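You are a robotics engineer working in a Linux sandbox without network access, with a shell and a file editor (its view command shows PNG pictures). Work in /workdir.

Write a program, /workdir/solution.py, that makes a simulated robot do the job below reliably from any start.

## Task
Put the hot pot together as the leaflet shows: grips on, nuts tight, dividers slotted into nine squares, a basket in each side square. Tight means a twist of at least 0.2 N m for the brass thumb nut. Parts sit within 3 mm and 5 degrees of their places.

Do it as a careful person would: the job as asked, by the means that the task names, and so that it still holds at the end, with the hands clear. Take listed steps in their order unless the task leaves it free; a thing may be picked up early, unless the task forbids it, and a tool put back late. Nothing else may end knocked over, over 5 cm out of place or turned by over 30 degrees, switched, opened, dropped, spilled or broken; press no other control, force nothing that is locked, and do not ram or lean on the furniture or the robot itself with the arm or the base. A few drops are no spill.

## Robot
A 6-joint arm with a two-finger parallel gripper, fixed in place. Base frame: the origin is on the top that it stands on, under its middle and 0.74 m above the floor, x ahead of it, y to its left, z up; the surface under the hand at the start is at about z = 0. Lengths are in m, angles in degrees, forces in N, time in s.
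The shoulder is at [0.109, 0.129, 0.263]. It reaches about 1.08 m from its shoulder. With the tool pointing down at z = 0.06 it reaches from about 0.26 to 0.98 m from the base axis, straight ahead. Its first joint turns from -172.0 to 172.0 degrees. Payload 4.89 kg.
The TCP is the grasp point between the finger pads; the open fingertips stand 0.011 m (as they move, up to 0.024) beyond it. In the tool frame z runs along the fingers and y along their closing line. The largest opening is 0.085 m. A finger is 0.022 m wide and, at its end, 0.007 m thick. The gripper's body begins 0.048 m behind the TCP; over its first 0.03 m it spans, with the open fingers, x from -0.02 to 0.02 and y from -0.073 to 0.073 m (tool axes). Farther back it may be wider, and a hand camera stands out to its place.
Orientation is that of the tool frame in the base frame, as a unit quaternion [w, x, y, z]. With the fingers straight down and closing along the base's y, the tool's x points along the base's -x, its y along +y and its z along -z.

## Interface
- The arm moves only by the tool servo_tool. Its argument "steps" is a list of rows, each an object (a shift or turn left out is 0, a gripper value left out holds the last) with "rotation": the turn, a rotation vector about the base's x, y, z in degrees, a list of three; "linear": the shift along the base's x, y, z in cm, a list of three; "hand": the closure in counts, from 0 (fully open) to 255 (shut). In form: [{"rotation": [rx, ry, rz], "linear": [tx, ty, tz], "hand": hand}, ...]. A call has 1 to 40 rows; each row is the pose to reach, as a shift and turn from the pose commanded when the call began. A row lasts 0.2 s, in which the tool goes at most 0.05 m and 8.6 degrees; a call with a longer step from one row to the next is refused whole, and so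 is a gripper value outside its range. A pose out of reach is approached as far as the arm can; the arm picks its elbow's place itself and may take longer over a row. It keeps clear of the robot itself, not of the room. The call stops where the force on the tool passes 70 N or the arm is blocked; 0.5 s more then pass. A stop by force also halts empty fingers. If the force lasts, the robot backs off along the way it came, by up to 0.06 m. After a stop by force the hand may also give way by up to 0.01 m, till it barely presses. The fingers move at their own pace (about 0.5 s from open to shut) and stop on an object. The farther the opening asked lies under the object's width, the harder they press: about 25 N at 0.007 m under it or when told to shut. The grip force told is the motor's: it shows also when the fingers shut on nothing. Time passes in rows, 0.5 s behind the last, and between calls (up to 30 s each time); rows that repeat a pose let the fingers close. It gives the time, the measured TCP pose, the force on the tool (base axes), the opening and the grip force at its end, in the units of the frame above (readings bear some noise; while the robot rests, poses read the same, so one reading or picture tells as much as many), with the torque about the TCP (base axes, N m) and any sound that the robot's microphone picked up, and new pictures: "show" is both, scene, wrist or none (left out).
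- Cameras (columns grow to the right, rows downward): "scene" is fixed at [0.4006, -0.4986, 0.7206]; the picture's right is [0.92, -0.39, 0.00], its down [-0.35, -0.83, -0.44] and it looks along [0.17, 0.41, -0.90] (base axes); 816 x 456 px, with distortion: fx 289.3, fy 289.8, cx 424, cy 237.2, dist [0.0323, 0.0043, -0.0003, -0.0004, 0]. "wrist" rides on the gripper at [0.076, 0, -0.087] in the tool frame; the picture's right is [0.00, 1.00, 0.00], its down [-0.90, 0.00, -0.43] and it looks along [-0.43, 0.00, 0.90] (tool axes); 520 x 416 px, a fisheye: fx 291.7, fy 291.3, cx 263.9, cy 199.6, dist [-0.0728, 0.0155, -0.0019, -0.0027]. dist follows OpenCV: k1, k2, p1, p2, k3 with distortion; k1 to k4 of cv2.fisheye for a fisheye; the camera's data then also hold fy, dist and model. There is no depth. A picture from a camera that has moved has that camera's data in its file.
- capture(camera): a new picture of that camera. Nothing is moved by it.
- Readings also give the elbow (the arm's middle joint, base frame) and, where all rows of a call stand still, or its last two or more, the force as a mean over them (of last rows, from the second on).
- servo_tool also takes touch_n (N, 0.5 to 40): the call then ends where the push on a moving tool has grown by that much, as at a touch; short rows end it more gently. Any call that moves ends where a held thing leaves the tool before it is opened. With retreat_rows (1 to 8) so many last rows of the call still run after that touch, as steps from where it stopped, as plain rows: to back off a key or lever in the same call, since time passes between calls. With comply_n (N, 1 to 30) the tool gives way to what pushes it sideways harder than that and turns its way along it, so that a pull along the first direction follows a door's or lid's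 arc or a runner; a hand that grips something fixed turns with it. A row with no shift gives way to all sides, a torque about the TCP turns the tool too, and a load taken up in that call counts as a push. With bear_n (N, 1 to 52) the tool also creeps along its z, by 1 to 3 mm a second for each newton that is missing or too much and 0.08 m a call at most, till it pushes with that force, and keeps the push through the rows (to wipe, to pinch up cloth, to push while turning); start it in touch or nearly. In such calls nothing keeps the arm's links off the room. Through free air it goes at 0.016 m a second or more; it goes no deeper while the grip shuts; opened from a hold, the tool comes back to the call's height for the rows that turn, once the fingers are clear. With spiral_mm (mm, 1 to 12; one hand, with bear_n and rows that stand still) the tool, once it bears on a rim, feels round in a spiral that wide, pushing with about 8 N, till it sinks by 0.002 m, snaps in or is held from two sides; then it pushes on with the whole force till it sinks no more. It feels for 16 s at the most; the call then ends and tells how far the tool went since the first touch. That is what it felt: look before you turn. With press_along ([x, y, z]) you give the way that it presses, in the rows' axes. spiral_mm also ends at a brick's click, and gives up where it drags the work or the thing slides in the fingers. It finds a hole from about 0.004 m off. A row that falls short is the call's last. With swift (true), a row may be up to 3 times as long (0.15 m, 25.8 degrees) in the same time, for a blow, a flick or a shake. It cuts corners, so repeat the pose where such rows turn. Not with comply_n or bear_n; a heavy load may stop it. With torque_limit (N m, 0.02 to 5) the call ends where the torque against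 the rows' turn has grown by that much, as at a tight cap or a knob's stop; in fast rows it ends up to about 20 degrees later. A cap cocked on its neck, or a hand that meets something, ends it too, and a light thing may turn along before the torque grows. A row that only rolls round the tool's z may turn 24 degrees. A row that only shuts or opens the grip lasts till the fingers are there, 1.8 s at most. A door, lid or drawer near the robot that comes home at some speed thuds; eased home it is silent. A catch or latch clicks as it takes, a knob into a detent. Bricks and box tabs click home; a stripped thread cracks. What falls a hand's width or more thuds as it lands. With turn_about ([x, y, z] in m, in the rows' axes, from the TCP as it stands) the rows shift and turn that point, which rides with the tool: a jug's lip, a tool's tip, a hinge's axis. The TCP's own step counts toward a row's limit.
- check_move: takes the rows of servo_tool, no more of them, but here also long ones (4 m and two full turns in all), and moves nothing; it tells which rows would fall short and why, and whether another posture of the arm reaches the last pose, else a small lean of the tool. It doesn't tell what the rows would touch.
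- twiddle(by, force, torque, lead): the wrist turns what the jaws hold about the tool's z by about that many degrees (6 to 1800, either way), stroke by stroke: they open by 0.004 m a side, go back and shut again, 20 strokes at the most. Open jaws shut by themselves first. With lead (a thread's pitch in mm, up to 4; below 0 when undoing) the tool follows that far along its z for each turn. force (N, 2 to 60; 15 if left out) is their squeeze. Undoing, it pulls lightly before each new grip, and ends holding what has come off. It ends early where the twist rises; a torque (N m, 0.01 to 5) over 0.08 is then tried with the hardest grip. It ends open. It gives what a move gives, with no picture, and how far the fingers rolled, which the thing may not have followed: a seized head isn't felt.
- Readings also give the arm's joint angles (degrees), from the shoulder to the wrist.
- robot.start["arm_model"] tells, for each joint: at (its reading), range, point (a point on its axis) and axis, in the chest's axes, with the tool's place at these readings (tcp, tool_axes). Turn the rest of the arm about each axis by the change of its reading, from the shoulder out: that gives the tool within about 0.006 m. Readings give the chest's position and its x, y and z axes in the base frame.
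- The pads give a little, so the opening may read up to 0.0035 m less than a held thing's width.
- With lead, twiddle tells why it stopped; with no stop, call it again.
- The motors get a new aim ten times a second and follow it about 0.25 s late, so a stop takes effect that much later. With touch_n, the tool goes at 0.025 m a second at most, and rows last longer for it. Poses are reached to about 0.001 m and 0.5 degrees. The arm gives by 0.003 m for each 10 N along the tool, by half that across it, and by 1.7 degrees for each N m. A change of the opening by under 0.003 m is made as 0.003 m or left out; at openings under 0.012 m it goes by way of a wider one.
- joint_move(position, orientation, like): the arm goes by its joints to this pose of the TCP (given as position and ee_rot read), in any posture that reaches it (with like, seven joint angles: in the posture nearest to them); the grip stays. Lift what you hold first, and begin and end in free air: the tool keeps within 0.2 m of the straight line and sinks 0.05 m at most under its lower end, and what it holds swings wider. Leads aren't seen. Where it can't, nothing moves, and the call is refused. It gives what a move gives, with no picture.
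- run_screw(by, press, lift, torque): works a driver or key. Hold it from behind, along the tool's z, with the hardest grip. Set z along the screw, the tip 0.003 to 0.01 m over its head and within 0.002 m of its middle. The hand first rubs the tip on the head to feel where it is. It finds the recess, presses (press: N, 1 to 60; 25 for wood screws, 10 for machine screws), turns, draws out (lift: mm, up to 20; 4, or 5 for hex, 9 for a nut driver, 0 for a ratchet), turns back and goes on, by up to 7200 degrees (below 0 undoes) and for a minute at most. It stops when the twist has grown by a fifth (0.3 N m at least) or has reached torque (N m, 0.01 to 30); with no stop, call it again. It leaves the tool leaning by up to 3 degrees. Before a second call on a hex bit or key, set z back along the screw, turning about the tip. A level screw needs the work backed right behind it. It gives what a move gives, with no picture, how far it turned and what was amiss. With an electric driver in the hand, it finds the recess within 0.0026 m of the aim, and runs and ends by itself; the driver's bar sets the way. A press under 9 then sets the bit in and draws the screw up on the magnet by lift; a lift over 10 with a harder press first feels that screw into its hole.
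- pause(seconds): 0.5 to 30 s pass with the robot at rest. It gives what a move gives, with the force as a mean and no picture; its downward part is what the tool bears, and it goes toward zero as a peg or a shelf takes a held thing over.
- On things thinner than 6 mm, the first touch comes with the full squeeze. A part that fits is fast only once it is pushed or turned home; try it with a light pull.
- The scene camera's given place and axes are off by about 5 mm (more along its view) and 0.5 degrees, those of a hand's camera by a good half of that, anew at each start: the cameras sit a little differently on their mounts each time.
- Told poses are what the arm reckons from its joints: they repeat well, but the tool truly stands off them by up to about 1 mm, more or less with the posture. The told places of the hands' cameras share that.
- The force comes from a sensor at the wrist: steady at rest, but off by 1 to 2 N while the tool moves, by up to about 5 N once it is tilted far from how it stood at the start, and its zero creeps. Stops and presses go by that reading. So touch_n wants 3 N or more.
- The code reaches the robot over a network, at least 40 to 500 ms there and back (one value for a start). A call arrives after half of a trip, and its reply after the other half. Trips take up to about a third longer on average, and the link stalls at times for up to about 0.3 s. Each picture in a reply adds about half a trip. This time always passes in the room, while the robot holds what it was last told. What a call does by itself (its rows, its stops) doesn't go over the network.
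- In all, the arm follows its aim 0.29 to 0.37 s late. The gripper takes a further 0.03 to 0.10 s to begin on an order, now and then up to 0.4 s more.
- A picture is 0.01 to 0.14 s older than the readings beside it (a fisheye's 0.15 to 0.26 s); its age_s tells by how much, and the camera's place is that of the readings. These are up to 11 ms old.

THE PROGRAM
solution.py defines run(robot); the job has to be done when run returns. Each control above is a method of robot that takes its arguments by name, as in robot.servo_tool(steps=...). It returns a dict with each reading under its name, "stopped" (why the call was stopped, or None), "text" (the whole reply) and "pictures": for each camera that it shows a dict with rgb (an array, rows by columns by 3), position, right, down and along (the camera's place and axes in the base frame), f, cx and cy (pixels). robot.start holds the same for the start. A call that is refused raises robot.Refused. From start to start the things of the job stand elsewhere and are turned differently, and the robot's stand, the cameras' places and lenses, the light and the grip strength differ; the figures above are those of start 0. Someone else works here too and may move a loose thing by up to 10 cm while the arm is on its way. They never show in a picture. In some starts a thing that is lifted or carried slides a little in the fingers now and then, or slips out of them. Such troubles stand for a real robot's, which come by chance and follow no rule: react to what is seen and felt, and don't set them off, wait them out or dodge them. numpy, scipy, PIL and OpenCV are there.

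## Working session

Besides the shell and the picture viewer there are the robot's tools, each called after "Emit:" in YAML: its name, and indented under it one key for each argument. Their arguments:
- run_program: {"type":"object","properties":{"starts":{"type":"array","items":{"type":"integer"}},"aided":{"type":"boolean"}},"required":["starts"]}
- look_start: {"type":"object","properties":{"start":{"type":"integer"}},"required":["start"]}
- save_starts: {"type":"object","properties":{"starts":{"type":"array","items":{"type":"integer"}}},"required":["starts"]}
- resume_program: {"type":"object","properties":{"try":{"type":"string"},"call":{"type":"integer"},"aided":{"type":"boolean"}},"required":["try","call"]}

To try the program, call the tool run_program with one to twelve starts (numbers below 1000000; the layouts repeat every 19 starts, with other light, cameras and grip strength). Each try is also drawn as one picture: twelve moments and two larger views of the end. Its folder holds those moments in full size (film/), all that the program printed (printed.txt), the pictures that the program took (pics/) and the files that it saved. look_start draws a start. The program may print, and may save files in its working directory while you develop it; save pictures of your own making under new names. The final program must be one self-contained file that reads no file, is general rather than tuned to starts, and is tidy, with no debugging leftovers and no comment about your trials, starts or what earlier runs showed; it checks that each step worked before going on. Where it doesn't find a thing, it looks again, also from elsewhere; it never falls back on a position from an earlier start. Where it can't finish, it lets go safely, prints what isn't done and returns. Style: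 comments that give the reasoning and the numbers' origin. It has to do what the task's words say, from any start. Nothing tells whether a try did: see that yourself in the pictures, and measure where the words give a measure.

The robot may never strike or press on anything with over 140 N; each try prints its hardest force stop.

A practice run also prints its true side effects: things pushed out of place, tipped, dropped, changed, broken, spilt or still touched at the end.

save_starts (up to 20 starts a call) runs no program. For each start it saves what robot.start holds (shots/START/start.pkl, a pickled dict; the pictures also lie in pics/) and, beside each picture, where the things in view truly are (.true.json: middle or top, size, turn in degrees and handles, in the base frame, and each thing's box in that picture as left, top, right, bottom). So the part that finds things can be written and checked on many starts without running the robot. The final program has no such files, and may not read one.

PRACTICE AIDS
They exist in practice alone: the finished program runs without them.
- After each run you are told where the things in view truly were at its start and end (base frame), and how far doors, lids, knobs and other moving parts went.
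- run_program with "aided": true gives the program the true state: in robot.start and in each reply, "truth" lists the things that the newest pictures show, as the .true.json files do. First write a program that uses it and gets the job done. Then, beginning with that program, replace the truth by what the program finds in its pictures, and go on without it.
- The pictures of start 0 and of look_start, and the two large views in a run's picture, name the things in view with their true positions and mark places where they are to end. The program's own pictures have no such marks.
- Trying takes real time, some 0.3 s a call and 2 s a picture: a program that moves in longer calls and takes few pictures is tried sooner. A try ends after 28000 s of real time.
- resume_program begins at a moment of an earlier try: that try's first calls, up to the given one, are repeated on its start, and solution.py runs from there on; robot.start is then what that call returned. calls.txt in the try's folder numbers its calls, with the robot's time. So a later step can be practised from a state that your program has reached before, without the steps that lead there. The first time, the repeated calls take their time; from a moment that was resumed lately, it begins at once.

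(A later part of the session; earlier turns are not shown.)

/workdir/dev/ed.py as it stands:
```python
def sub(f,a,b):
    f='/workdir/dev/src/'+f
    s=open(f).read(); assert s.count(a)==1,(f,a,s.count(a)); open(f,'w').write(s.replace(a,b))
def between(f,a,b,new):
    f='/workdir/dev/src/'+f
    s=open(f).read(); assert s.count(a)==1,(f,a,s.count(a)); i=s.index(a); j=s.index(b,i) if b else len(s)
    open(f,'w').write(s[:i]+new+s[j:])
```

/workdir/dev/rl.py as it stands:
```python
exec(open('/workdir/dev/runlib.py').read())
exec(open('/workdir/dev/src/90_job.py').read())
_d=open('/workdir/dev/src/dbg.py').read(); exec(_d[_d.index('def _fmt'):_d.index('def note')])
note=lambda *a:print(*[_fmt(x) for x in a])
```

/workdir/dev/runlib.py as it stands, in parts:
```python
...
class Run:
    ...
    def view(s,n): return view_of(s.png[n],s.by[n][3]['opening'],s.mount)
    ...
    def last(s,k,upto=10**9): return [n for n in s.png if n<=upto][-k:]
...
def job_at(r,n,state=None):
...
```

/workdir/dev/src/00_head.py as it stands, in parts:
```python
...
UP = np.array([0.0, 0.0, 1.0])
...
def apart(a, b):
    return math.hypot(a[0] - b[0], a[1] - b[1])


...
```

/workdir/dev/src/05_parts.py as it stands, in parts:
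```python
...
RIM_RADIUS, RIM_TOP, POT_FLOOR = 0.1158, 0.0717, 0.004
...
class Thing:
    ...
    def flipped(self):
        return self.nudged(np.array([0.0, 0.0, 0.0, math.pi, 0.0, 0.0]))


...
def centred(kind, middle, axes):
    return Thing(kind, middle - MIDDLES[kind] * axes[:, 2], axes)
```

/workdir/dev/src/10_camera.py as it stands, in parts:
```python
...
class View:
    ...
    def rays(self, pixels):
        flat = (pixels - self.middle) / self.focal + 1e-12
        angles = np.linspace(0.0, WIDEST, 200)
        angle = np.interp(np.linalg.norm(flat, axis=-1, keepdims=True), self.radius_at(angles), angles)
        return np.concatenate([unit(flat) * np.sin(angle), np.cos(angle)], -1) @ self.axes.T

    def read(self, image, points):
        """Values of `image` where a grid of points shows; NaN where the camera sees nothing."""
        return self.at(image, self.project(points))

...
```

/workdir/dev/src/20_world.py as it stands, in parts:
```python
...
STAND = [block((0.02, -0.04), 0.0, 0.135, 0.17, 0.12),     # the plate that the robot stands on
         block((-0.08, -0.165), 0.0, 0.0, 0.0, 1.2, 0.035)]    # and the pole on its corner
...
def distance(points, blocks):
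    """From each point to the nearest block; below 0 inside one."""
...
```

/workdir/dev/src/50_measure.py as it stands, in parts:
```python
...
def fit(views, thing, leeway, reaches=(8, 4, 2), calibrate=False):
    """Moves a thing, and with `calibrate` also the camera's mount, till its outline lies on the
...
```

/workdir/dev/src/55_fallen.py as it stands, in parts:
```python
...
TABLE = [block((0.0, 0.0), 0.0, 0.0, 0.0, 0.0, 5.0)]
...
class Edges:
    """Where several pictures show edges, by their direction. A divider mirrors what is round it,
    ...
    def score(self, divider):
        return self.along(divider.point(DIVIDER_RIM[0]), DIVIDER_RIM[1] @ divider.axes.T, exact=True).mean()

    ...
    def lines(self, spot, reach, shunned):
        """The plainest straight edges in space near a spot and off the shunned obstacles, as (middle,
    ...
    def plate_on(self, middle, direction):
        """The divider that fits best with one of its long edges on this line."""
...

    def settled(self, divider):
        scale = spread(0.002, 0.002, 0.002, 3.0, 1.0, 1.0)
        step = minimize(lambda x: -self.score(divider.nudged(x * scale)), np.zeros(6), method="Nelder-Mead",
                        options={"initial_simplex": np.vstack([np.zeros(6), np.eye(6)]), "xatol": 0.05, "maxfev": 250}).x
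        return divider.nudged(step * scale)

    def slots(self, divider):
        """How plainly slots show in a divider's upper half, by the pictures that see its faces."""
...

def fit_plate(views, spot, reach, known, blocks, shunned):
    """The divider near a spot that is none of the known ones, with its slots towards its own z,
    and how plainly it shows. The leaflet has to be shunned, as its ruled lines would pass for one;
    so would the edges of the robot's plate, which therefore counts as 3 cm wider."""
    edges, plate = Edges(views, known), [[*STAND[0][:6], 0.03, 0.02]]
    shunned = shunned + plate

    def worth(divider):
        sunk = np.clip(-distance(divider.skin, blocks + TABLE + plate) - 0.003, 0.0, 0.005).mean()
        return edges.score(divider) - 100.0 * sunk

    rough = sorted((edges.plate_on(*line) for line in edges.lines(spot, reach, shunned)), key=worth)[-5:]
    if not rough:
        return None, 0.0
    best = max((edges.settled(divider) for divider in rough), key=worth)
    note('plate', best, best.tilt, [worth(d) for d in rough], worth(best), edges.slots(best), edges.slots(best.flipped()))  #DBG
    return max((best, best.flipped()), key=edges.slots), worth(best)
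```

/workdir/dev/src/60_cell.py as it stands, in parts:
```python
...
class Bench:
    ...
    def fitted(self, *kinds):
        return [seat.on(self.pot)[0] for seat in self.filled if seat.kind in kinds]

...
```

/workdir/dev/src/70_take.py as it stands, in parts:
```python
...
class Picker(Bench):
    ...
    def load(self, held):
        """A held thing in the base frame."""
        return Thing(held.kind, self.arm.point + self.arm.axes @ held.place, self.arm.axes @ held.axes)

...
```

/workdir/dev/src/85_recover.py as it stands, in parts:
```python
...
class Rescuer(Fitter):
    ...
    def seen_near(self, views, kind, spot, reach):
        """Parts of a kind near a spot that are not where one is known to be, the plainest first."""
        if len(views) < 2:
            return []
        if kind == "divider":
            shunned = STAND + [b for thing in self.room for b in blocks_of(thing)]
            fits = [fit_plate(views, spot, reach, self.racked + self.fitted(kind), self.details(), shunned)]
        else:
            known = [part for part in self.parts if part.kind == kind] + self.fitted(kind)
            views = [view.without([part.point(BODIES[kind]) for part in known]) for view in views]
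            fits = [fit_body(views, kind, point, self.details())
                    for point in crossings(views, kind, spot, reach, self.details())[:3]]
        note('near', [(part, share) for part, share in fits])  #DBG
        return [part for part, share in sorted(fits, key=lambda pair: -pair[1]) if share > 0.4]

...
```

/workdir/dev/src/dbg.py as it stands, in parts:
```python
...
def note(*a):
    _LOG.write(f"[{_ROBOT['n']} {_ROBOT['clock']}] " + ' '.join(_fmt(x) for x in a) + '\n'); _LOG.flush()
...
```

```bash
cd /workdir/dev/src; cat 60_cell.py 80_put.py
```

```text
# ---------------------------------------------------------------------------------- the bench

CAMERA = np.array([0.076, 0.0, -0.087])        # the hand camera in the tool's axes
OVER_ALL = 0.40                                # a TCP height that clears even the leaflet
OVER_PARTS = KNOB_TOP + 0.02                   # what travels lower may meet a basket that was moved
TURNS = np.array([0, 20, -20, 45, -45, 90, -90, 135, -135, 180])    # to try, the smallest first


class Bench:
    """What is known of the things on the table, and moving and looking among them."""

    def __init__(self, robot):
        self.robot = robot
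        self.arm = Arm(robot)
        self.pot = self.rack = None
        self.room = []             # the leaflet and the wall behind it
        self.overview = []         # the first pictures of the table
        self.parts = []            # grips, nuts and baskets that stand on the table
        self.racked = []           # the dividers in the rack
        self.emptied = None        # the grasp with which the last one was taken from there
        self.filled = []           # the pot's seats that have their parts
        self.lost = None           # a spot near which a part has gone astray
        self.stray = None          # that part, any way up, once it has been seen
        self.dragged = np.zeros(3)  # how far the rack was pulled from its place
        self.held = None           # in the tool's axes

    def fitted(self, *kinds):
        return [seat.on(self.pot)[0] for seat in self.filled if seat.kind in kinds]

    def blocks(self, but=()):
        things = [self.pot, self.rack, *self.room, *self.parts, *self.fitted("basket")]
        return ([b for thing in things if thing and thing not in but for b in blocks_of(thing)]
                + ([block_round(self.stray)] if self.stray and self.stray not in but else []))

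    def details(self):
        """The same obstacles, but with the pot and the rack piece by piece, and without the stray."""
        things = [*self.room, *self.parts, *self.racked, *self.fitted(*SKINS)]
        return ([b for thing in things for b in blocks_of(thing)]
                + [b for thing in (self.pot, self.rack) if thing for b in details_of(thing)])

    def balls(self):
        hand = hand_balls(self.arm.opening)
        return np.vstack([hand, load_balls(self.held)]) if self.held else hand

    def way(self, start, goal, balls):
        hang = max((balls[:, 3] - balls[:, :3] @ tool_axes(pose)[2]).max() for pose in (start, goal))
        return route(start, goal, balls, self.blocks(), OVER_PARTS + hang)

    def travel(self, goals):
        """Goes to the first of these poses that the arm can get to; returns its index."""
        goals, balls, stops = np.array(goals), self.balls(), 0
        for index in np.flatnonzero(clearance(goals, balls, self.blocks()) > 0.002):
            rows = self.way(self.arm.pose, goals[index], balls)
            if rows is None:
                continue
            try:
                self.arm.follow(rows)
                return index
            except Stuck as stuck:
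                note('STUCK', stuck)  #DBG
                stops += 1
                if stops > 1 or "out of reach" not in str(stuck):
                    raise
        raise NoWay("the arm has no free way there")

    def look_at(self, target, away, yaws=None, tilts=(0, 15, 30, 45), high=10.0):
        """A picture of a point from `away`, with the first of these tilts and yaws that the arm
        can get to. The camera looks 25 degrees ahead of the fingers, which hide the picture's
        lower half; so the target is put `high` degrees above the picture's middle."""
        goals = []
        for tilt, yaw in itertools.product(tilts, self.arm.pose[3] + TURNS if yaws is None else yaws):
            pose = make_pose(target, yaw, tilt + high - 25.0)
            sight = heading(yaw) * math.sin(math.radians(tilt)) - UP * math.cos(math.radians(tilt))
            goals.append(shifted(pose, -away * sight - tool_axes(pose) @ CAMERA))
        self.travel(goals)
        return self.arm.look()

    def look_round(self, point):
        """Four pictures from above a point, which show the table to about 0.55 m round it."""
        swing = posture(make_pose(point, 0.0)[None])[1][0]
        views = []
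        for turn in (-135, -45, 45, 135):
            with contextlib.suppress(NoWay):
                self.travel([make_pose(point, swing + turn)])
                views.append(self.arm.look())
        return views or [self.arm.look()]

    def rise(self):
        """Goes up from the start pose. Far round to its right, the arm also has to swing forward
        to get its elbow past the pole."""
        start = to_polar(self.arm.pose)
        for swing in range(0, 45, 5):
            rows = polar_path([start, above(start + [0, swing, 0, 0, 0, 0], OVER_ALL)])
            if is_free(rows, self.arm.pose, self.balls(), [], 0.015):
                self.arm.follow(rows)
                return

    def survey(self):
        """Finds the pot, the leaflet and the parts, and the true mount of the hand camera."""
        self.rise()
        self.arm.jaws(0.085)
        views = self.find_pot()
        self.see_room(views)

        # Pictures from two heights tell the camera's shift on its mount from its tilt, and those
        # with the pot far to one side tell its roll. As told, the camera is 3 mm off, and the
        # grips' holes have 0.6 mm of play. The room to stand aside is along the leaflet.
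        facing = self.room[0].yaw if self.room else bearing(self.pot.place)
        stations = [(turn, side) for turn, sides in ((0, (-1, 0, 1)), (180, (1, 0, -1))) for side in sides]
        for turn, side in stations:
            spot = self.pot.point([0, 0, 0.06]) + 0.2 * side * heading(facing + 90.0)
            with contextlib.suppress(NoWay):           # the other stations will do
                views.append(self.look_at(spot, 0.28, facing + turn + TURNS, (15, 0, 30)))
        self.pot, share, self.arm.mount = fit(views, self.pot, ON_TABLE, (12, 6, 3, 2), calibrate=True)
        note('calib', self.pot, share, self.arm.mount[:3] * 1e3, np.degrees(self.arm.mount[3:]), *self.room)  #DBG
        self.arm.find_bias()
        note('bias', self.arm.bias * 1e3)  #DBG
        if share < 0.45:
            raise Trouble("the pot's outline does not fit the pictures")
        self.overview = views
        self.see_room(views)
        self.update_parts(views, self.pot.place, 0.62)

    def see_room(self, views):
        for _, place, yaw in spot_leaflets(views, self.pot.place)[:1]:
            leaflet = upright("leaflet", place, yaw)
            self.room = [leaflet, spot_wall(views, leaflet)]

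    def find_pot(self):
        """From above, a pot scores about 0.75 and other things about 0.3; from afar they are closer.
        The arm only moves over a sure one, or else over the best that it saw from where it started."""
        room = (SHOULDER, 0.9)
        found = spot_pots([View(self.robot.capture(camera="scene")["pictures"]["scene"])], *room)
        if not found or found[0][0] < 0.55:
            found = sorted(found + spot_pots(self.look_round(self.arm.point), *room), key=lambda f: -f[0])
        for _, place, _ in found[:4]:
            views = self.look_round(place + OVER_ALL * UP)
            for score, place, yaw in spot_pots(views, place, 0.35)[:1]:
                note('pot', score, found[0][0])  #DBG
                if score > 0.45:
                    self.pot = upright("pot", place, yaw)
                    return views
        raise Trouble("the pot was not found")

    def update_parts(self, views, centre, half):
        """Takes over what these pictures show within `half` of a point, and forgets things that
        they ought to show there but do not."""
        def in_sight(thing):
            top = thing.point([0, 0, PATCHES[thing.kind][1]])[None, None]
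            return apart(thing.place, centre) < half - 0.01 and any(
                np.isfinite(view.read(view.rgb[..., 0], top)).all() for view in views)

        fixed = [b for thing in (self.pot, *self.room) for b in blocks_of(thing)]
        if not self.rack or apart(self.rack.place, centre) < half:
            # Its dividers hide much of the rack, so its colour gives its place only within 4 cm.
            for _, place, _ in spot_parts(views, "rack", centre, half, fixed)[:1]:
                if not self.rack or apart(place, self.rack.place) > 0.05:
                    self.rack = upright("rack", place, self.rack.yaw if self.rack else 0.0)
        if self.rack:
            fixed.append(block(self.rack.place, 0.0, 0.0, 0.0, RACK_TOP, 0.1))
        for kind in LOOSE_KINDS:
            elsewhere = [part.point(BODIES[kind]) for part in (*self.fitted(kind), self.stray) if part and part.kind == kind]
            found = spot_parts([view.without(elsewhere) for view in views], kind, centre, half, fixed)
            note('spot', kind, [(round(s, 2), *p[:2].round(3).tolist(), int(y)) for s, p, y in found])  #DBG
            seen = [upright(kind, place, yaw) for _, place, yaw in found]
            self.parts = seen + [part for part in self.parts if part.kind != kind or not (
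                in_sight(part) or any(apart(part.place, other.place) < 0.025 for other in seen))]
        note('rack', self.rack)  #DBG

    def table_pieces(self):
        """Spots round the pot from which, together, the whole table within reach shows."""
        spots = [self.pot.point(radius * heading(turn + 45 * radius))
                 for radius, turn in itertools.product((0.25, 0.5), range(0, 360, 45))]
        blocks = STAND + [b for thing in self.room for b in blocks_of(thing)]
        return [spot for spot in spots if distance(spot, blocks) > 0.03 and apart(spot, SHOULDER) < 1.05]

    def search(self, found):
        """Looks over the table, piece by piece, till `found()` holds; tells whether it does."""
        for spot in self.table_pieces():
            if found():
                break
            with contextlib.suppress(NoWay):           # the other pieces overlap this one
                self.update_parts([self.look_at(spot, 0.38)], spot, 0.25)
        return found()


# ---------------------------------------------------------------------------------- fitting

NUT_REST = 0.0775                              # the nut slides this low on the stud before it bites

# The height of a thing's foot from which it is felt down, with room for a slide in the jaws.
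LEAD_IN = {"grip": STUD_TOP + 0.012, "nut": STUD_TOP + 0.012, "divider": RIM_TOP + 0.016, "basket": RIM_TOP + 0.016}
# So close to its seat's height a thing can't be standing on an edge any more, and may have slid
# by as much. A grip may slide by more than that, so the camera has to follow it.
NEARLY_DOWN = {"grip": 0.003, "nut": 0.005, "divider": 0.018, "basket": 0.022}


class Seat:
    """A part's place in the pot's own axes, and the turns in which it fits there."""

    def __init__(self, kind, place, turns, slots_up=False):
        self.kind, self.place, self.turns, self.slots_up = kind, np.array(place), turns, slots_up

    def on(self, pot):
        return [upright(self.kind, pot.point(self.place), pot.yaw + turn) for turn in self.turns]


class Fitter(Picker):
    """Puts held things in their places on the pot."""
    spirals_left = 9               # feeling round may drag the pot by 5 mm, and it has to stay within 5 cm

    def fit_pot(self, views, leeway):
        """The pot by these pictures, and how well it fits. The edges of the baskets' knobs, and of
        what is held (then there is just one picture), would pass for the pot's own."""
        bodies = [basket.point(BODIES["basket"]) for basket in self.fitted("basket")]
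        bodies += [self.load(self.held).skin] if self.held else []
        pot, share, _ = fit([view.without(bodies) for view in views], self.pot, leeway)
        note('pot', pot, share, (pot.place - self.pot.place) * 1e3)  #DBG
        return upright(pot.kind, pot.place * [1, 1, 0], pot.yaw), share

    def look_into_pot(self, *yaws):
        """Measures the pot, which slides and turns when it is worked on, from above its middle. The
        camera's errors drop out between opposite yaws, and also with the one yaw that the hand will
        have at work. A fit that moves the pot far is repeated on new pictures."""
        away = 0.31 if self.held and self.held.kind == "basket" else 0.26
        for _ in range(4):
            views = [self.look_at(self.pot.point([0, 0, 0.06]), away, yaw + TURNS, (15, 0, 30)) for yaw in yaws]
            pot, share = self.fit_pot(views, ON_TABLE)
            if share > 0.4 and apart(pot.place, self.pot.place) < 0.015:
                self.pot = pot
                return
            for _, place, turn in spot_pots(views, self.pot.place, 0.15)[:1]:
                pot = upright(self.pot.kind, place, self.pot.yaw + wrap(turn - self.pot.yaw, 180.0))
                self.pot = fit(views, pot, ON_TABLE, (14, 6, 3))[0]
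        raise Trouble("the pot is not where it was")

    def pot_stands(self, view, kind):
        """Checks the pot in a picture from just over a seat. From over its inside that also tells
        its place as the hand sees it; over a lug too little of it shows for that."""
        pot, share = self.fit_pot([view], UNTURNED)
        inside = kind in ("divider", "basket")
        stands = share > 0.4 and apart(pot.place, self.pot.place) < (0.003 if inside else 0.008)
        if stands and inside:
            self.pot = pot
        return stands

    def press_down(self, height, force=6.0):
        """Feels straight down to a little under a height, and tells whether it met anything. A
        brush with a chamfer on the way doesn't end it."""
        for _ in range(3):
            before = self.arm.point[2]
            if not self.arm.feel(make_pose([*self.arm.point[:2], height - 0.007], *self.arm.pose[3:]), force):
                return False
            note('lowered', (self.arm.point[2] - height) * 1e3, self.arm.reading['ft_force'])  #DBG
            if self.arm.point[2] < height + 0.002 or before - self.arm.point[2] < 0.003:
                break
        return True

    def lower(self, seat, feel_round):
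        """Feels the held thing down to its seat, and may feel round for that if it stands on an edge.
        A divider that then sinks with an end over 4 mm aside has gone down beside its guide."""
        def height():
            return tool_pose(self.held, seat)[2]

        for on_edge in (False, True) if feel_round and self.spirals_left else (False,):
            if on_edge:
                self.spirals_left -= 1
                self.arm.servo([{}] * 5, bear_n=10.0, spiral_mm=2.5, press_along=[0, 0, -1])
                note('spiral', (self.arm.pose - tool_pose(self.held, seat))[:3] * 1e3, self.arm.offset_to(tool_pose(self.held, seat))[3:])  #DBG
                self.arm.straight(raised(self.arm.pose, 0.001))
            if not self.press_down(height()):
                return False
            if seat.kind == "grip" and self.arm.point[2] > height() + NEARLY_DOWN[seat.kind]:
                self.see_slide(self.arm.look())
            if self.arm.point[2] < height() + NEARLY_DOWN[seat.kind]:
                aside = np.abs((self.load(self.held).skin - seat.skin) @ seat.axes[:, 1]).max()
                note('aside', aside * 1e3)  #DBG
                return seat.kind != "divider" or aside < 0.004
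        return False

    def put(self, seat, retaken):
        """Brings the held thing onto its seat, and still holds it. For what goes into the pot, a
        new look comes before feeling round, since that may shift it in the jaws. A divider that
        sticks lower than the guides' mouths, 44 mm over its seat, has pivoted in the jaws or
        stands off along itself; only taking it anew helps that."""
        lift = LEAD_IN[seat.kind] - seat.place[2]
        for again in range(3):
            costs = self.seat_costs(self.held, self.width + 0.012, seat.on(self.pot))
            choice = costs.argmin()
            if costs[choice] == np.inf:
                raise Trouble(f"the hand cannot get to the {seat.kind}'s place")

            def lead_in():
                return raised(tool_pose(self.held, seat.on(self.pot)[choice]), lift)

            if again or retaken:
                self.look_into_pot(lead_in()[3])
            self.travel([lead_in()])
            view = self.arm.look()
            if not self.pot_stands(view, seat.kind) and not again:
                continue
            if seat.kind == "grip":
                self.see_slide(view)
            self.arm.settle_on(lead_in())
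            if self.lower(seat.on(self.pot)[choice], feel_round=again or seat.kind in ("grip", "nut")):
                return
            sunk = lead_in()[2] - self.arm.point[2]
            self.arm.straight(raised(self.arm.pose, sunk))
            if seat.kind == "divider" and lift - sunk < 0.04:
                break
        raise Trouble(f"the {seat.kind} does not go into its place")

    def feel_top(self, point):
        """Presses lightly on a point with a fingertip, and tells how far above it something is met
        (-0.007 if nothing is)."""
        self.arm.jaws(0.0)
        taps = [make_pose(point - 0.003 * heading(yaw + 90.0) + finger_reach(0.0) * UP, yaw)
                for yaw in self.arm.pose[3] + TURNS]
        tap = taps[self.travel([raised(tap, 0.035) for tap in taps])]
        proud = self.arm.point[2] - tap[2] if self.press_down(tap[2]) else -0.007
        self.arm.straight(raised(tap, HOVER))
        return proud

    def sits(self, seat, look):
        """Checks a part on its seat, by touch or in the picture that `look()` takes."""
        wanted = seat.on(self.pot)[0]
        if seat.kind == "divider":
            return abs(self.feel_top(wanted.point([0, 0, DIVIDER_HEIGHT]))) < 0.0025
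        if seat.kind == "nut":
            return True            # taking it anew to turn it will tell
        view = look()
        if seat.kind == "basket":  # measured against the pot in the same picture, by its knob alone
            self.pot_stands(view, seat.kind)
            wanted = upright("knob", self.pot.point(seat.place), 0.0)
        seen, share, _ = fit([view], wanted, ON_TABLE, (10, 5, 2))
        note('sits', seat.kind, share, (seen.place - wanted.place) * 1e3)  #DBG
        return share > 0.35 and apart(seen.place, wanted.place) < 0.0022

    def turn_nut(self, seat, proud, undo):
        """Turns down a nut that stands `proud` of its place, and tells whether the twist rose. It
        runs 5.5 mm on a 1 mm thread, after up to a turn to catch it. The stop at 0.25 N m is a
        quarter more than is asked and about all that a weak grip holds; fingers that slip on the
        tight nut still work it a little tighter."""
        lower = NUT_REST + NUT_HEIGHT - NUT_TOP - proud
        grasps = [Grasp(nut.moved(np.array([0, 0, -lower, 0, 0, 0])), 0, 0, 2 * NUT_RADIUS, 0.036, 0.0)
                  for nut in seat.on(self.pot)]
        grasps.sort(key=lambda grasp: self.turning([grasp.pose])[0])
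        self.arm.jaws(grasps[0].opening)
        grasp = grasps[self.travel([raised(grasp.pose, HOVER) for grasp in grasps])]
        self.close_on(grasp)
        self.held = None
        if undo:
            self.arm.call("twiddle", by=-400, force=25, torque=0.5, lead=-1.0)
            note('undo', self.arm.pose[2:4] * [1e3, 1], [l for l in self.arm.reading['text'].split('\n')[12:]])  #DBG
        lowest = grasp.pose[2] - proud
        for torque in [0.25] * 8 + [0.22] * 3:
            lead = 1.0 if self.arm.point[2] > lowest + 0.0015 else 0.01    # no lower than the nut goes
            tight = "torque" in self.arm.call("twiddle", by=720, force=15, torque=torque, lead=lead)
            note('twiddle', self.arm.pose[2:4] * [1e3, 1], [l for l in self.arm.reading['text'].split('\n')[12:]], [(t['centre'], t['yaw']) for t in self.arm.reading.get('truth', []) if 'nut' in t['name'] and t['centre'][2] > 0.05])  #DBG
            if tight:
                self.arm.call("twiddle", by=90, force=15, torque=0.32, lead=0.01)
                note('twiddle', [l for l in self.arm.reading['text'].split('\n')[12:]])  #DBG
                break
            if self.arm.point[2] < lowest - 0.001:
                self.arm.straight(raised(self.arm.pose, lowest - self.arm.point[2]))
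        self.arm.straight(raised(self.arm.pose, HOVER))
        return tight

    def tighten(self, seat):
        """A nut is done when the twist has risen and its top is felt where a nut on the grip has
        it. One that binds higher up has caught askew, and is undone by a turn first."""
        top = self.pot.point([*seat.place[:2], NUT_TOP])
        proud, tight = NUT_REST + NUT_HEIGHT - NUT_TOP, False
        for _ in range(3):
            tight = self.turn_nut(seat, max(proud, 0.0), undo=tight and proud > 0)
            proud = self.feel_top(top)
            if tight and abs(proud) < 0.0025:
                return
        raise Astray("the nut does not come tight on its grip", top)
```

```bash
cd /workdir/runs; for r in 044_start7 044_start4 052_start11; do echo == $r; grep -E "INJECTED|plate|located|TROUBLE|stage|dragged" $r/log.txt | cut -c1-200 | tail -32 | head -22; done
```

```text
== 044_start7
[70 177.3] plate divider[202.9,636.4,85.0 yaw -116.62 tilt -34.0,-44.8] 78.94 (0.3173 0.3245 0.3399 0.379 0.4396) 0.4726 0.01605 0.01837
[79 204.8] plate divider[256.7,593.7,7.2 yaw 3.37 tilt -0.4,-57.3] 91.27 (0.2747 0.2766 0.2799 0.2925 0.4441) 0.4548 -0.004095 0.4833
[79 204.8] located divider[276.0,539.0,6.0 yaw -176.63 tilt -0.4,57.3] 88.73
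[79 204.8] stage 1 15 6
[116 326.4] plate divider[293.6,497.3,71.8 yaw 82.71 tilt 0.1,-57.3] 90.06 (0.3767 0.4213 0.478 0.728 0.7322) 0.7603 0.79 0.006207
[116 326.4] located divider[293.6,497.3,71.8 yaw 82.71 tilt 0.1,-57.3] 90.06
[116 326.4] stage 0 213 5
[179 477.7] INJECTED [0.2854 0.5363 0.1441]
[179 477.7] TROUBLE it slipped out of the fingers
[192 509.7] plate divider[351.6,496.9,8.1 yaw 56.10 tilt -7.0,5.2] 8.782 (0.2873 0.2878 0.2942 0.3003 0.3047) 0.3242 0.007588 -0.01783
[200 530.9] plate divider[615.4,769.1,-2.8 yaw -90.24 tilt 0.2,14.5] 14.63 (0.3089 0.3246 0.3357 0.3411 0.3713) 0.3875 -0.006173 -0.008277
[209 557.8] plate divider[618.6,806.4,-5.4 yaw -89.95 tilt 1.5,37.5] 40.91 (0.4271 0.4397 0.444 0.4449 0.4612) 0.4575 6.613e-05 6.714e-05
[217 577.5] plate divider[614.8,846.2,-3.2 yaw -90.11 tilt 0.2,31.0] 32.77 (0.2547 0.2943 0.3003 0.3065 0.3633) 0.3856 -1.643e-05 -0.007975
[226 606.4] plate divider[312.9,592.6,124.6 yaw 65.89 tilt 30.4,-47.6] 80.42 (0.3187 0.3189 0.321 0.3249 0.3408) 0.4053 0.002463 -0.002663
[235 632.8] plate divider[282.0,542.5,6.9 yaw -156.34 tilt 0.2,-57.2] 93.27 (0.2735 0.2836 0.2898 0.3042 0.4142) 0.4264 0.0126 0.3538
[235 632.8] located divider[262.7,597.1,3.5 yaw 23.66 tilt 0.2,57.2] 86.73
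[235 632.8] TROUBLE the hand cannot get at the divider where it lies
[246 679.2] plate divider[283.5,543.4,6.4 yaw -180.15 tilt -0.6,-57.3] 91.7 (0.323 0.3247 0.3301 0.3532 0.4672) 0.4906 -0.00146 0.4329
[246 679.2] located divider[263.7,597.9,4.7 yaw -0.15 tilt -0.6,57.3] 88.3
[246 679.2] TROUBLE the hand cannot get at the divider where it lies
[258 740.1] plate divider[284.2,543.6,6.6 yaw -184.10 tilt -0.8,-57.3] 91.82 (0.3147 0.3179 0.319 0.3269 0.4618) 0.4831 0.03154 0.3925
[258 740.1] located divider[264.4,598.1,4.7 yaw -4.10 tilt -0.8,57.3] 88.18
== 044_start4
[43 105.8] INJECTED [ 0.3001 -0.4715  0.1893]
[43 105.8] TROUBLE it slipped out of the fingers
[56 136.3] plate divider[341.2,-446.5,45.4 yaw -169.05 tilt -21.1,53.1] 93.52 (0.3794 0.3822 0.4833 0.7842 0.7951) 0.817 0.6472 -0.002359
[65 161.9] plate divider[286.7,-466.4,43.0 yaw 12.73 tilt -20.7,-53.3] 87.2 (0.3693 0.371 0.371 0.6031 0.6316) 0.6417 0.04049 0.828
[65 161.9] located divider[341.1,-446.7,45.8 yaw -167.27 tilt -20.7,53.3] 92.8
[65 161.9] stage 1 47 6
[100 250.9] plate divider[197.6,-561.9,71.2 yaw -49.26 tilt -0.1,-57.3] 89.55 (0.332 0.3557 0.4508 0.7188 0.748) 0.7752 0.0008304 0.7317
[100 250.9] located divider[247.8,-532.8,71.7 yaw -229.26 tilt -0.1,57.3] 90.45
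[100 250.9] stage 0 203 4
[162 393.7] INJECTED [ 0.3477 -0.4998  0.1605]
[162 393.7] TROUBLE it slipped out of the fingers
[175 425.1] plate divider[301.2,-492.3,28.6 yaw -222.46 tilt 13.5,52.8] 72 (0.5507 0.5772 0.6027 0.6611 0.6882) 0.6937 -0.001014 0.6528
[184 450.7] plate divider[355.9,-484.7,46.8 yaw -42.90 tilt 13.1,-53.0] 107.8 (0.366 0.3827 0.4261 0.5884 0.5952) 0.632 0.8247 -0.009644
[184 450.7] located divider[355.9,-484.7,46.8 yaw -42.90 tilt 13.1,-53.0] 107.8
[184 450.7] TROUBLE the hand cannot get at the divider where it lies
[195 494.0] plate divider[301.2,-492.3,29.1 yaw -42.40 tilt -13.2,-53.0] 72.48 (0.3537 0.3541 0.3753 0.4664 0.589) 0.6287 -0.006633 0.8214
[195 494.0] located divider[355.9,-484.6,46.6 yaw -222.40 tilt -13.2,53.0] 107.5
[195 494.0] TROUBLE the hand cannot get at the divider where it lies
[207 544.3] plate divider[356.0,-484.6,46.7 yaw -43.12 tilt 13.0,-53.0] 107.8 (0.3625 0.3761 0.3923 0.5876 0.5982) 0.6369 0.825 -0.001566
[207 544.3] located divider[356.0,-484.6,46.7 yaw -43.12 tilt 13.0,-53.0] 107.8
[207 544.3] TROUBLE the hand cannot get at the divider where it lies
[219 603.2] plate divider[301.2,-492.2,28.7 yaw -43.15 tilt -13.1,-52.9] 72.11 (0.3683 0.4484 0.4646 0.5827 0.5894) 0.6265 0.00153 0.8359
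== 052_start11
[173 470.2] TROUBLE the jaws shut to 0.0 mm, which is no divider
[191 523.2] plate divider[270.1,-433.8,-2.7 yaw -45.34 tilt 0.0,0.2] 0.2361 (0.3007 0.3172 0.3173 0.3679 0.4804) 0.4846 -0.02474 0.03016
[191 523.2] located divider[269.9,-433.9,55.3 yaw -225.34 tilt 0.0,-0.2] 179.8
[196 544.9] dragged [10. 10. -0.] [20. 20. -0.] [ 0.29 -0.42  0.02 44.67 -0.81  0.16] (-5.4 -3.3 10.9)
[212 584.9] plate divider[269.2,-433.1,-2.6 yaw -225.33 tilt 0.0,6.9] 6.872 (0.2456 0.2526 0.2639 0.2717 0.4431) 0.4831 0.008551 -0.008128
[212 584.9] located divider[269.2,-433.1,-2.6 yaw -225.33 tilt 0.0,6.9] 6.872
[212 584.9] stage 0 1125 9
[221 606.2] TROUBLE the jaws shut to 0.0 mm, which is no divider
[236 644.7] plate divider[262.7,-426.3,-2.8 yaw -225.42 tilt -0.0,0.9] 0.8577 (0.3123 0.3261 0.3386 0.3396 0.4558) 0.4797 0.00863 0.02634
[236 644.7] located divider[263.3,-425.7,55.2 yaw -45.42 tilt -0.0,-0.9] 179.1
[236 644.7] stage 2 1087 10
[245 676.8] TROUBLE the jaws shut to 0.0 mm, which is no divider
[260 715.1] plate divider[269.8,-433.5,-3.0 yaw -225.39 tilt 0.1,-0.2] 0.2619 (0.3192 0.3327 0.3467 0.3475 0.4689) 0.48 0.007454 -0.008508
[260 715.1] located divider[269.8,-433.5,-3.0 yaw -225.39 tilt 0.1,-0.2] 0.2619
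[260 715.1] stage 0 1114 11
[269 738.5] TROUBLE the jaws shut to 0.0 mm, which is no divider
[287 791.3] plate divider[259.9,-423.5,-2.7 yaw -225.26 tilt 0.2,-0.3] 0.3814 (0.3383 0.3436 0.3528 0.3534 0.4698) 0.4816 -0.008266 0.03591
[287 791.3] located divider[259.8,-423.8,55.3 yaw -45.26 tilt 0.2,0.3] 179.6
[287 791.3] stage 2 1090 12
[297 829.9] TROUBLE the jaws shut to 0.0 mm, which is no divider
[315 882.7] plate divider[246.3,-409.8,-2.8 yaw -225.20 tilt 0.0,-0.1] 0.1172 (0.317 0.333 0.3534 0.3578 0.4708) 0.4808 0.003413 -0.02212
[315 882.7] located divider[246.3,-409.8,-2.8 yaw -225.20 tilt 0.0,-0.1] 0.1172
```

```bash
cd /workdir/dev; cat > st_plate.py <<'E'
import re,glob,pickle,numpy as np,os
rows=[]
for d in sorted(glob.glob('/workdir/runs/0[3-5]*_start*')):
    if not os.path.exists(d+'/log.txt') or not os.path.exists(d+'/calls.pkl'): continue
    L=[l for l in open(d+'/log.txt') if ' plate divider' in l]
    if not L: continue
    try: calls=pickle.load(open(d+'/calls.pkl','rb'))
    except Exception: continue
    by={c[0]:c for c in calls}
    for l in L:
        m=re.match(r'\[(\d+) .*divider\[([-\d.]+),([-\d.]+),([-\d.]+) yaw ([-\d.]+).*\] ([-\d.e]+) \(.*\) (\S+) (\S+) (\S+)$',l.strip())
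        if not m: continue
        n=int(m[1]); p=np.array([float(m[k]) for k in (2,3,4)])/1e3
        tr=[t for k in range(n-10,n+1) if k in by for t in by[k][3].get('truth',[]) if 'divider' in t['name']]
        if not tr: continue
        err=min(abs(np.linalg.norm(np.array(t['centre'])-p)-0.029)+0.001*abs((t['yaw']-float(m[5])+90)%180-90)*0 for t in tr)
        rows.append((os.path.basename(d),n,err,float(m[6]),float(m[7]),max(float(m[8]),float(m[9]))))
real=[r for r in rows if r[2]<0.006]; ghost=[r for r in rows if r[2]>=0.006]
print(len(real),len(ghost))
print('real low');
for r in sorted(real,key=lambda r:r[4]+0.3*r[5])[:30]: print(r[0],r[1],'%.3f tilt %.0f score %.2f slots %.2f'%r[2:])
print('ghost high')
for r in sorted(ghost,key=lambda r:-(r[4]+0.3*r[5]))[:30]: print(r[0],r[1],'%.3f tilt %.0f score %.2f slots %.2f'%r[2:])
E
python3 st_plate.py
```

```text
114 30
real low
044_start7 235 0.000 tilt 93 score 0.43 slots 0.35
044_start9 74 0.005 tilt 173 score 0.57 slots 0.08
044_start7 79 0.000 tilt 91 score 0.45 slots 0.48
044_start7 258 0.000 tilt 92 score 0.48 slots 0.39
044_start7 282 0.000 tilt 88 score 0.48 slots 0.48
044_start7 246 0.000 tilt 92 score 0.49 slots 0.43
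044_start7 293 0.000 tilt 92 score 0.47 slots 0.50
044_start7 270 0.000 tilt 92 score 0.47 slots 0.51
044_start0 149 0.003 tilt 143 score 0.52 slots 0.41
052_start16 121 0.000 tilt 177 score 0.58 slots 0.33
044_start9 267 0.000 tilt 180 score 0.59 slots 0.31
044_start9 257 0.003 tilt 179 score 0.66 slots 0.21
052_start7 97 0.000 tilt 178 score 0.63 slots 0.33
033_start62 210 0.000 tilt 89 score 0.60 slots 0.45
045_start15 155 0.002 tilt 179 score 0.65 slots 0.37
044_start0 232 0.001 tilt 179 score 0.69 slots 0.28
044_start9 83 0.000 tilt 164 score 0.59 slots 0.63
044_start9 330 0.000 tilt 118 score 0.63 slots 0.49
045_start15 164 0.000 tilt 179 score 0.67 slots 0.35
044_start1 180 0.000 tilt 84 score 0.61 slots 0.56
044_start0 224 0.003 tilt 177 score 0.71 slots 0.23
052_start17 94 0.000 tilt 178 score 0.64 slots 0.49
044_start9 339 0.001 tilt 63 score 0.65 slots 0.48
052_start17 86 0.003 tilt 179 score 0.62 slots 0.65
052_start16 112 0.003 tilt 0 score 0.64 slots 0.60
052_start7 89 0.004 tilt 179 score 0.62 slots 0.68
052_start2 95 0.002 tilt 180 score 0.66 slots 0.60
044_start0 299 0.001 tilt 51 score 0.66 slots 0.66
044_start1 67 0.000 tilt 91 score 0.63 slots 0.78
044_start1 189 0.000 tilt 96 score 0.67 slots 0.67
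ghost high
044_start3 278 0.166 tilt 150 score 0.67 slots 0.04
044_start3 187 0.143 tilt 164 score 0.67 slots 0.03
044_start3 212 0.139 tilt 164 score 0.67 slots 0.03
044_start3 256 0.142 tilt 164 score 0.66 slots 0.01
044_start3 234 0.141 tilt 164 score 0.67 slots -0.01
044_start3 305 0.123 tilt 141 score 0.60 slots 0.03
044_start3 179 0.136 tilt 158 score 0.56 slots 0.01
044_start0 140 0.006 tilt 172 score 0.50 slots -0.02
052_start11 191 0.357 tilt 0 score 0.48 slots 0.03
052_start11 287 0.356 tilt 0 score 0.48 slots 0.04
052_start11 236 0.356 tilt 1 score 0.48 slots 0.03
052_start11 163 0.358 tilt 0 score 0.48 slots 0.03
052_start11 107 0.099 tilt 82 score 0.48 slots 0.01
052_start11 212 0.357 tilt 7 score 0.48 slots 0.01
052_start11 343 0.357 tilt 0 score 0.48 slots 0.00
052_start11 367 0.357 tilt 0 score 0.48 slots 0.00
052_start11 260 0.357 tilt 0 score 0.48 slots 0.01
052_start11 315 0.357 tilt 0 score 0.48 slots 0.00
044_start7 70 0.095 tilt 79 score 0.47 slots 0.02
052_start11 136 0.360 tilt 3 score 0.47 slots -0.00
044_start7 209 0.387 tilt 41 score 0.46 slots 0.00
052_start11 127 0.359 tilt 27 score 0.43 slots 0.02
044_start7 226 0.078 tilt 80 score 0.41 slots 0.00
044_start7 200 0.367 tilt 15 score 0.39 slots -0.01
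044_start7 217 0.404 tilt 33 score 0.39 slots -0.00
052_start11 98 0.081 tilt 156 score 0.38 slots -0.00
044_start7 62 0.107 tilt 156 score 0.36 slots 0.01
044_start7 192 0.079 tilt 9 score 0.32 slots 0.01
052_start11 89 0.062 tilt 157 score 0.31 slots 0.00
052_start11 118 0.102 tilt 177 score 0.29 slots 0.00
```

```bash
cd /workdir/dev; cat > e7.py <<'E'
from ed import *
f='src/55_fallen.py'
sub(f,'''    def settled(self, divider):''','''    def plate_in(self, pot):
        """The divider that fits best flat on the pot's floor, where it is steel on steel and its
        edges are too faint to be followed. It has only a few millimetres of play there."""
        turns = [Rotation.from_euler("ZX", (yaw, 90.0), degrees=True).as_matrix() for yaw in np.arange(0.0, 360.0, 1.5)]
        plates = [centred("divider", pot.place + (POT_FLOOR + 0.001) * UP + across * axes[:, 2], axes)
                  for axes in turns for across in np.linspace(-0.006, 0.006, 7)]
        return max(sorted(plates, key=self.score)[-60:], key=lambda plate: self.score(plate) + self.slots(plate))

    def settled(self, divider):''')
between(f,'def fit_plate(','    return max((best, best.flipped()), key=edges.slots), worth(best)\n','''def fit_plate(views, spot, reach, pot, known, blocks, shunned):
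    """The divider near a spot that is none of the known ones, with its slots towards its own z,
    and how plainly it shows. The leaflet has to be shunned, as its ruled lines would pass for one;
    so would the edges of the robot's plate, which therefore counts as 3 cm wider. A lone edge,
    such as the table's, scores up to 0.5 but has no slots, and so falls under the 0.4 that counts."""
    edges, plate = Edges(views, known), [[*STAND[0][:6], 0.03, 0.02]]

    def worth(divider):
        sunk = np.clip(-distance(divider.skin, blocks + TABLE + plate) - 0.003, 0.0, 0.005).mean()
        return edges.score(divider) - 100.0 * sunk

    rough = sorted((edges.plate_on(*line) for line in edges.lines(spot, reach, shunned + plate)), key=worth)[-5:]
    if apart(pot.place, spot) < reach:
        rough.append(edges.plate_in(pot))
    fits = [max((fit, fit.flipped()), key=edges.slots) for fit in map(edges.settled, rough)]
    note('plates', [(d, d.tilt, worth(d), edges.slots(d)) for d in fits])  #DBG
    return max(((fit, worth(fit) + edges.slots(fit) - 0.15) for fit in fits), key=lambda pair: pair[1], default=(None, 0.0))
''')
sub('src/85_recover.py','fit_plate(views, spot, reach, self.racked','fit_plate(views, spot, reach, self.pot, self.racked')
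E
cat ed.py; python3 e7.py; tail -28 src/55_fallen.py
```

```text
def sub(f,a,b):
    f='/workdir/dev/src/'+f
    s=open(f).read(); assert s.count(a)==1,(f,a,s.count(a)); open(f,'w').write(s.replace(a,b))
def between(f,a,b,new):
    f='/workdir/dev/src/'+f
    s=open(f).read(); assert s.count(a)==1,(f,a,s.count(a)); i=s.index(a); j=s.index(b,i) if b else len(s)
    open(f,'w').write(s[:i]+new+s[j:])
    edges = [((0.005 - x, 0, 0), (x - 0.005, 0, 0), 24), ((x, 0, 0.005), (x, 0, z - 0.005), 10),
             ((x - 0.005, 0, z), (0.005 - x, 0, z), 24), ((-x, 0, z - 0.005), (-x, 0, 0.005), 10)]
    return (np.vstack([np.linspace(a, b, count) for a, b, count in edges]),
            np.vstack([np.tile(unit(np.subtract(b, a)), (count, 1)) for a, b, count in edges]))


DIVIDER_RIM = divider_rim()


def fit_plate(views, spot, reach, known, blocks, shunned):
    """The divider near a spot that is none of the known ones, with its slots towards its own z,
    and how plainly it shows. The leaflet has to be shunned, as its ruled lines would pass for one;
    so would the edges of the robot's plate, which therefore counts as 3 cm wider."""
    edges, plate = Edges(views, known), [[*STAND[0][:6], 0.03, 0.02]]
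    shunned = shunned + plate

    def worth(divider):
        sunk = np.clip(-distance(divider.skin, blocks + TABLE + plate) - 0.003, 0.0, 0.005).mean()
        return edges.score(divider) - 100.0 * sunk

    rough = sorted((edges.plate_on(*line) for line in edges.lines(spot, reach, shunned)), key=worth)[-5:]
    if not rough:
        return None, 0.0
    best = max((edges.settled(divider) for divider in rough), key=worth)
    note('plate', best, best.tilt, [worth(d) for d in rough], worth(best), edges.slots(best), edges.slots(best.flipped()))  #DBG
    return max((best, best.flipped()), key=edges.slots), worth(best)

Traceback (most recent call last):
  File "/workdir/dev/e7.py", line 3, in <module>
    sub(f,'''    def settled(self, divider):''','''    def plate_in(self, pot):
    ~~~^^^^^^^^^^^^^^^^^^^^^^^^^^^^^^^^^^^^^^^^^^^^^^^^^^^^^^^^^^^^^^^^^^^^^^^^
  File "/workdir/dev/ed.py", line 3, in sub
    s=open(f).read(); assert s.count(a)==1,(f,a,s.count(a)); open(f,'w').write(s.replace(a,b))
      ~~~~^^^
FileNotFoundError: [Errno 2] No such file or directory: '/workdir/dev/src/src/55_fallen.py'
```

```bash
cd /workdir/dev; sed -i "s#'src/#'#g" e7.py; python3 - <<'E'
s=open('/workdir/dev/e7.py').read()
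s=s.replace("""'    return max((best, best.flipped()), key=edges.slots), worth(best)\\n',""","None,")
s=s.replace("""    fits = [max((fit, fit.flipped()), key=edges.slots) for fit in map(edges.settled, rough)]
    note('plates', [(d, d.tilt, worth(d), edges.slots(d)) for d in fits])  #DBG
    return max(((fit, worth(fit) + edges.slots(fit) - 0.15) for fit in fits), key=lambda pair: pair[1], default=(None, 0.0))
""","""    if not rough:
        return None, 0.0
    fits = [max((divider, divider.flipped()), key=edges.slots) for divider in map(edges.settled, rough)]
    best = max(fits, key=lambda divider: worth(divider) + 0.3 * edges.slots(divider))
    note('plate', best, best.tilt, [worth(d) for d in fits], worth(best), edges.slots(best), 0.0)  #DBG
    return best, worth(best) + edges.slots(best) - 0.15


""")
open('/workdir/dev/e7.py','w').write(s)
E
python3 e7.py; tail -28 src/55_fallen.py; ls ../runs/052_start11/state* ../runs/044_start7/state*
```

```text
            np.vstack([np.tile(unit(np.subtract(b, a)), (count, 1)) for a, b, count in edges]))


DIVIDER_RIM = divider_rim()


def fit_plate(views, spot, reach, pot, known, blocks, shunned):
    """The divider near a spot that is none of the known ones, with its slots towards its own z,
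    and how plainly it shows. The leaflet has to be shunned, as its ruled lines would pass for one;
    so would the edges of the robot's plate, which therefore counts as 3 cm wider. A lone edge,
    such as the table's, scores up to 0.5 but has no slots, and so falls under the 0.4 that counts."""
    edges, plate = Edges(views, known), [[*STAND[0][:6], 0.03, 0.02]]

    def worth(divider):
        sunk = np.clip(-distance(divider.skin, blocks + TABLE + plate) - 0.003, 0.0, 0.005).mean()
        return edges.score(divider) - 100.0 * sunk

    rough = sorted((edges.plate_on(*line) for line in edges.lines(spot, reach, shunned + plate)), key=worth)[-5:]
    if apart(pot.place, spot) < reach:
        rough.append(edges.plate_in(pot))
    if not rough:
        return None, 0.0
    fits = [max((divider, divider.flipped()), key=edges.slots) for divider in map(edges.settled, rough)]
    best = max(fits, key=lambda divider: worth(divider) + 0.3 * edges.slots(divider))
    note('plate', best, best.tilt, [worth(d) for d in fits], worth(best), edges.slots(best), 0.0)  #DBG
    return best, worth(best) + edges.slots(best) - 0.15


../runs/044_start7/state116.pkl
../runs/044_start7/state235.pkl
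../runs/044_start7/state246.pkl
../runs/044_start7/state258.pkl
../runs/044_start7/state270.pkl
../runs/044_start7/state282.pkl
../runs/044_start7/state293.pkl
../runs/044_start7/state79.pkl
../runs/052_start11/state136.pkl
../runs/052_start11/state163.pkl
../runs/052_start11/state191.pkl
../runs/052_start11/state212.pkl
../runs/052_start11/state236.pkl
../runs/052_start11/state260.pkl
../runs/052_start11/state287.pkl
../runs/052_start11/state315.pkl
../runs/052_start11/state343.pkl
../runs/052_start11/state367.pkl
```

```bash
cd /workdir/dev; cat > t_in.py <<'E'
exec(open('/workdir/dev/rl.py').read())
import sys,time
note=lambda *a:None
for run in sys.argv[1:]:
    r=Run(run)
    states=sorted(int(re.findall(r'state(\d+)',p)[0]) for p in glob.glob(f'/workdir/runs/{run}/state*.pkl'))
    L=[int(re.match(r'\[(\d+)',l)[1]) for l in open(f'/workdir/runs/{run}/log.txt') if ' plate divider' in l]
    for n in L[:7]:
        s=[k for k in states if k>=n]
        if not s: continue
        j,_=job_at(r,s[0])
        views=[r.view(k) for k in r.last(4,n)]
        # aim of the views
        A=sum(np.eye(3)-np.outer(d,d) for d in [v.rays(np.array([264.,150.])) for v in views]); b=sum((np.eye(3)-np.outer(d,d))@v.place for v,d in [(v,v.rays(np.array([264.,150.]))) for v in views])
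        spot=np.linalg.solve(A,b)
        if apart(spot,j.pot.place)>0.3: continue
        known=j.racked+j.fitted('divider'); t=time.time()
        e=Edges(views,known); d=e.settled(e.plate_in(j.pot)); d=max((d,d.flipped()),key=e.slots); t=time.time()-t
        tr=[t for k in range(n-10,n+1) if k in r.by for t in r.by[k][3].get('truth',[]) if 'divider' in t['name']]
        err=min([np.linalg.norm(np.array(t['centre'])-d.middle) for t in tr],default=9)
        print(run,n,len(j.fitted('divider')),'in-pot: err %.3f score %.2f slots %.2f'%(err,e.score(d),e.slots(d)),'t %.1f'%t,flush=True)
E
(python3 t_in.py 052_start11 044_start7 044_start0 044_start9 052_start2 > /tmp/a.txt 2>&1 &  python3 t_in.py 044_start1 044_start4 052_start7 052_start16 052_start17 045_start15 044_start3 > /tmp/b.txt 2>&1; wait); cat /tmp/a.txt /tmp/b.txt
```

```text
052_start11 89 1 in-pot: err 0.006 score 0.38 slots 0.05 t 1.1
052_start11 98 1 in-pot: err 0.005 score 0.19 slots 0.06 t 1.1
052_start11 107 1 in-pot: err 0.006 score 0.22 slots 0.07 t 1.2
052_start11 118 1 in-pot: err 0.002 score 0.39 slots 0.28 t 1.1
052_start11 127 1 in-pot: err 0.005 score 0.31 slots 0.02 t 1.0
044_start7 62 0 in-pot: err 0.002 score 0.40 slots 0.28 t 1.1
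044_start7 70 0 in-pot: err 0.003 score 0.28 slots 0.30 t 1.1
044_start7 79 0 in-pot: err 0.002 score 0.45 slots 0.48 t 1.2
044_start7 116 0 in-pot: err 0.120 score 0.19 slots 0.02 t 1.2
044_start7 192 1 in-pot: err 0.001 score 0.39 slots 0.25 t 1.1
044_start7 200 1 in-pot: err 0.002 score 0.23 slots 0.24 t 1.1
044_start7 209 1 in-pot: err 0.003 score 0.22 slots 0.26 t 1.1
044_start0 59 0 in-pot: err 0.067 score 0.25 slots 0.00 t 1.1
044_start0 68 0 in-pot: err 0.074 score 0.16 slots 0.01 t 1.1
044_start0 140 1 in-pot: err 0.042 score 0.20 slots 0.00 t 1.0
044_start0 149 1 in-pot: err 0.039 score 0.15 slots -0.00 t 1.2
044_start0 224 2 in-pot: err 0.043 score 0.18 slots 0.03 t 1.1
044_start0 232 2 in-pot: err 0.044 score 0.17 slots 0.09 t 1.1
044_start0 299 3 in-pot: err 0.044 score 0.24 slots -0.06 t 1.1
044_start9 74 0 in-pot: err 0.149 score 0.21 slots 0.00 t 1.1
044_start9 83 0 in-pot: err 0.136 score 0.21 slots -0.01 t 1.1
044_start9 163 1 in-pot: err 0.048 score 0.21 slots -0.00 t 1.1
044_start9 172 1 in-pot: err 0.046 score 0.18 slots 0.01 t 1.0
044_start9 183 1 in-pot: err 0.045 score 0.18 slots 0.01 t 1.1
044_start9 257 2 in-pot: err 0.040 score 0.16 slots 0.01 t 1.0
044_start9 267 2 in-pot: err 0.041 score 0.15 slots 0.00 t 0.9
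052_start2 86 1 in-pot: err 0.047 score 0.44 slots 0.01 t 1.0
052_start2 95 1 in-pot: err 0.044 score 0.43 slots 0.11 t 1.0
044_start1 59 0 in-pot: err 0.012 score 0.51 slots 0.01 t 1.1
044_start1 67 0 in-pot: err 0.024 score 0.33 slots -0.02 t 1.1
044_start1 102 0 in-pot: err 0.112 score 0.18 slots 0.00 t 1.1
044_start1 180 1 in-pot: err 0.048 score 0.26 slots 0.00 t 1.0
044_start1 189 1 in-pot: err 0.046 score 0.14 slots 0.05 t 1.0
044_start4 56 0 in-pot: err 0.052 score 0.33 slots 0.01 t 1.2
044_start4 65 0 in-pot: err 0.052 score 0.26 slots 0.01 t 1.1
044_start4 100 0 in-pot: err 0.126 score 0.17 slots 0.01 t 1.2
044_start4 175 1 in-pot: err 0.001 score 0.68 slots 0.64 t 1.2
044_start4 184 1 in-pot: err 0.036 score 0.24 slots 0.09 t 1.1
044_start4 195 1 in-pot: err 0.033 score 0.25 slots 0.02 t 1.1
044_start4 207 1 in-pot: err 0.040 score 0.22 slots 0.03 t 1.1
052_start7 89 1 in-pot: err 0.022 score 0.33 slots 0.01 t 1.1
052_start7 97 1 in-pot: err 0.035 score 0.34 slots 0.00 t 1.2
052_start16 112 1 in-pot: err 0.029 score 0.32 slots 0.01 t 1.1
052_start16 121 1 in-pot: err 0.028 score 0.26 slots -0.01 t 1.2
052_start17 86 1 in-pot: err 0.044 score 0.35 slots 0.00 t 1.1
052_start17 94 1 in-pot: err 0.038 score 0.45 slots -0.01 t 1.1
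045_start15 155 3 in-pot: err 0.039 score 0.20 slots -0.01 t 1.1
045_start15 164 3 in-pot: err 0.040 score 0.18 slots -0.00 t 1.1
044_start3 59 0 in-pot: err 0.059 score 0.30 slots 0.08 t 1.1
044_start3 68 0 in-pot: err 0.072 score 0.22 slots 0.19 t 1.1
044_start3 103 0 in-pot: err 0.113 score 0.19 slots 0.00 t 1.1
044_start3 179 1 in-pot: err 0.045 score 0.18 slots 0.00 t 1.1
```

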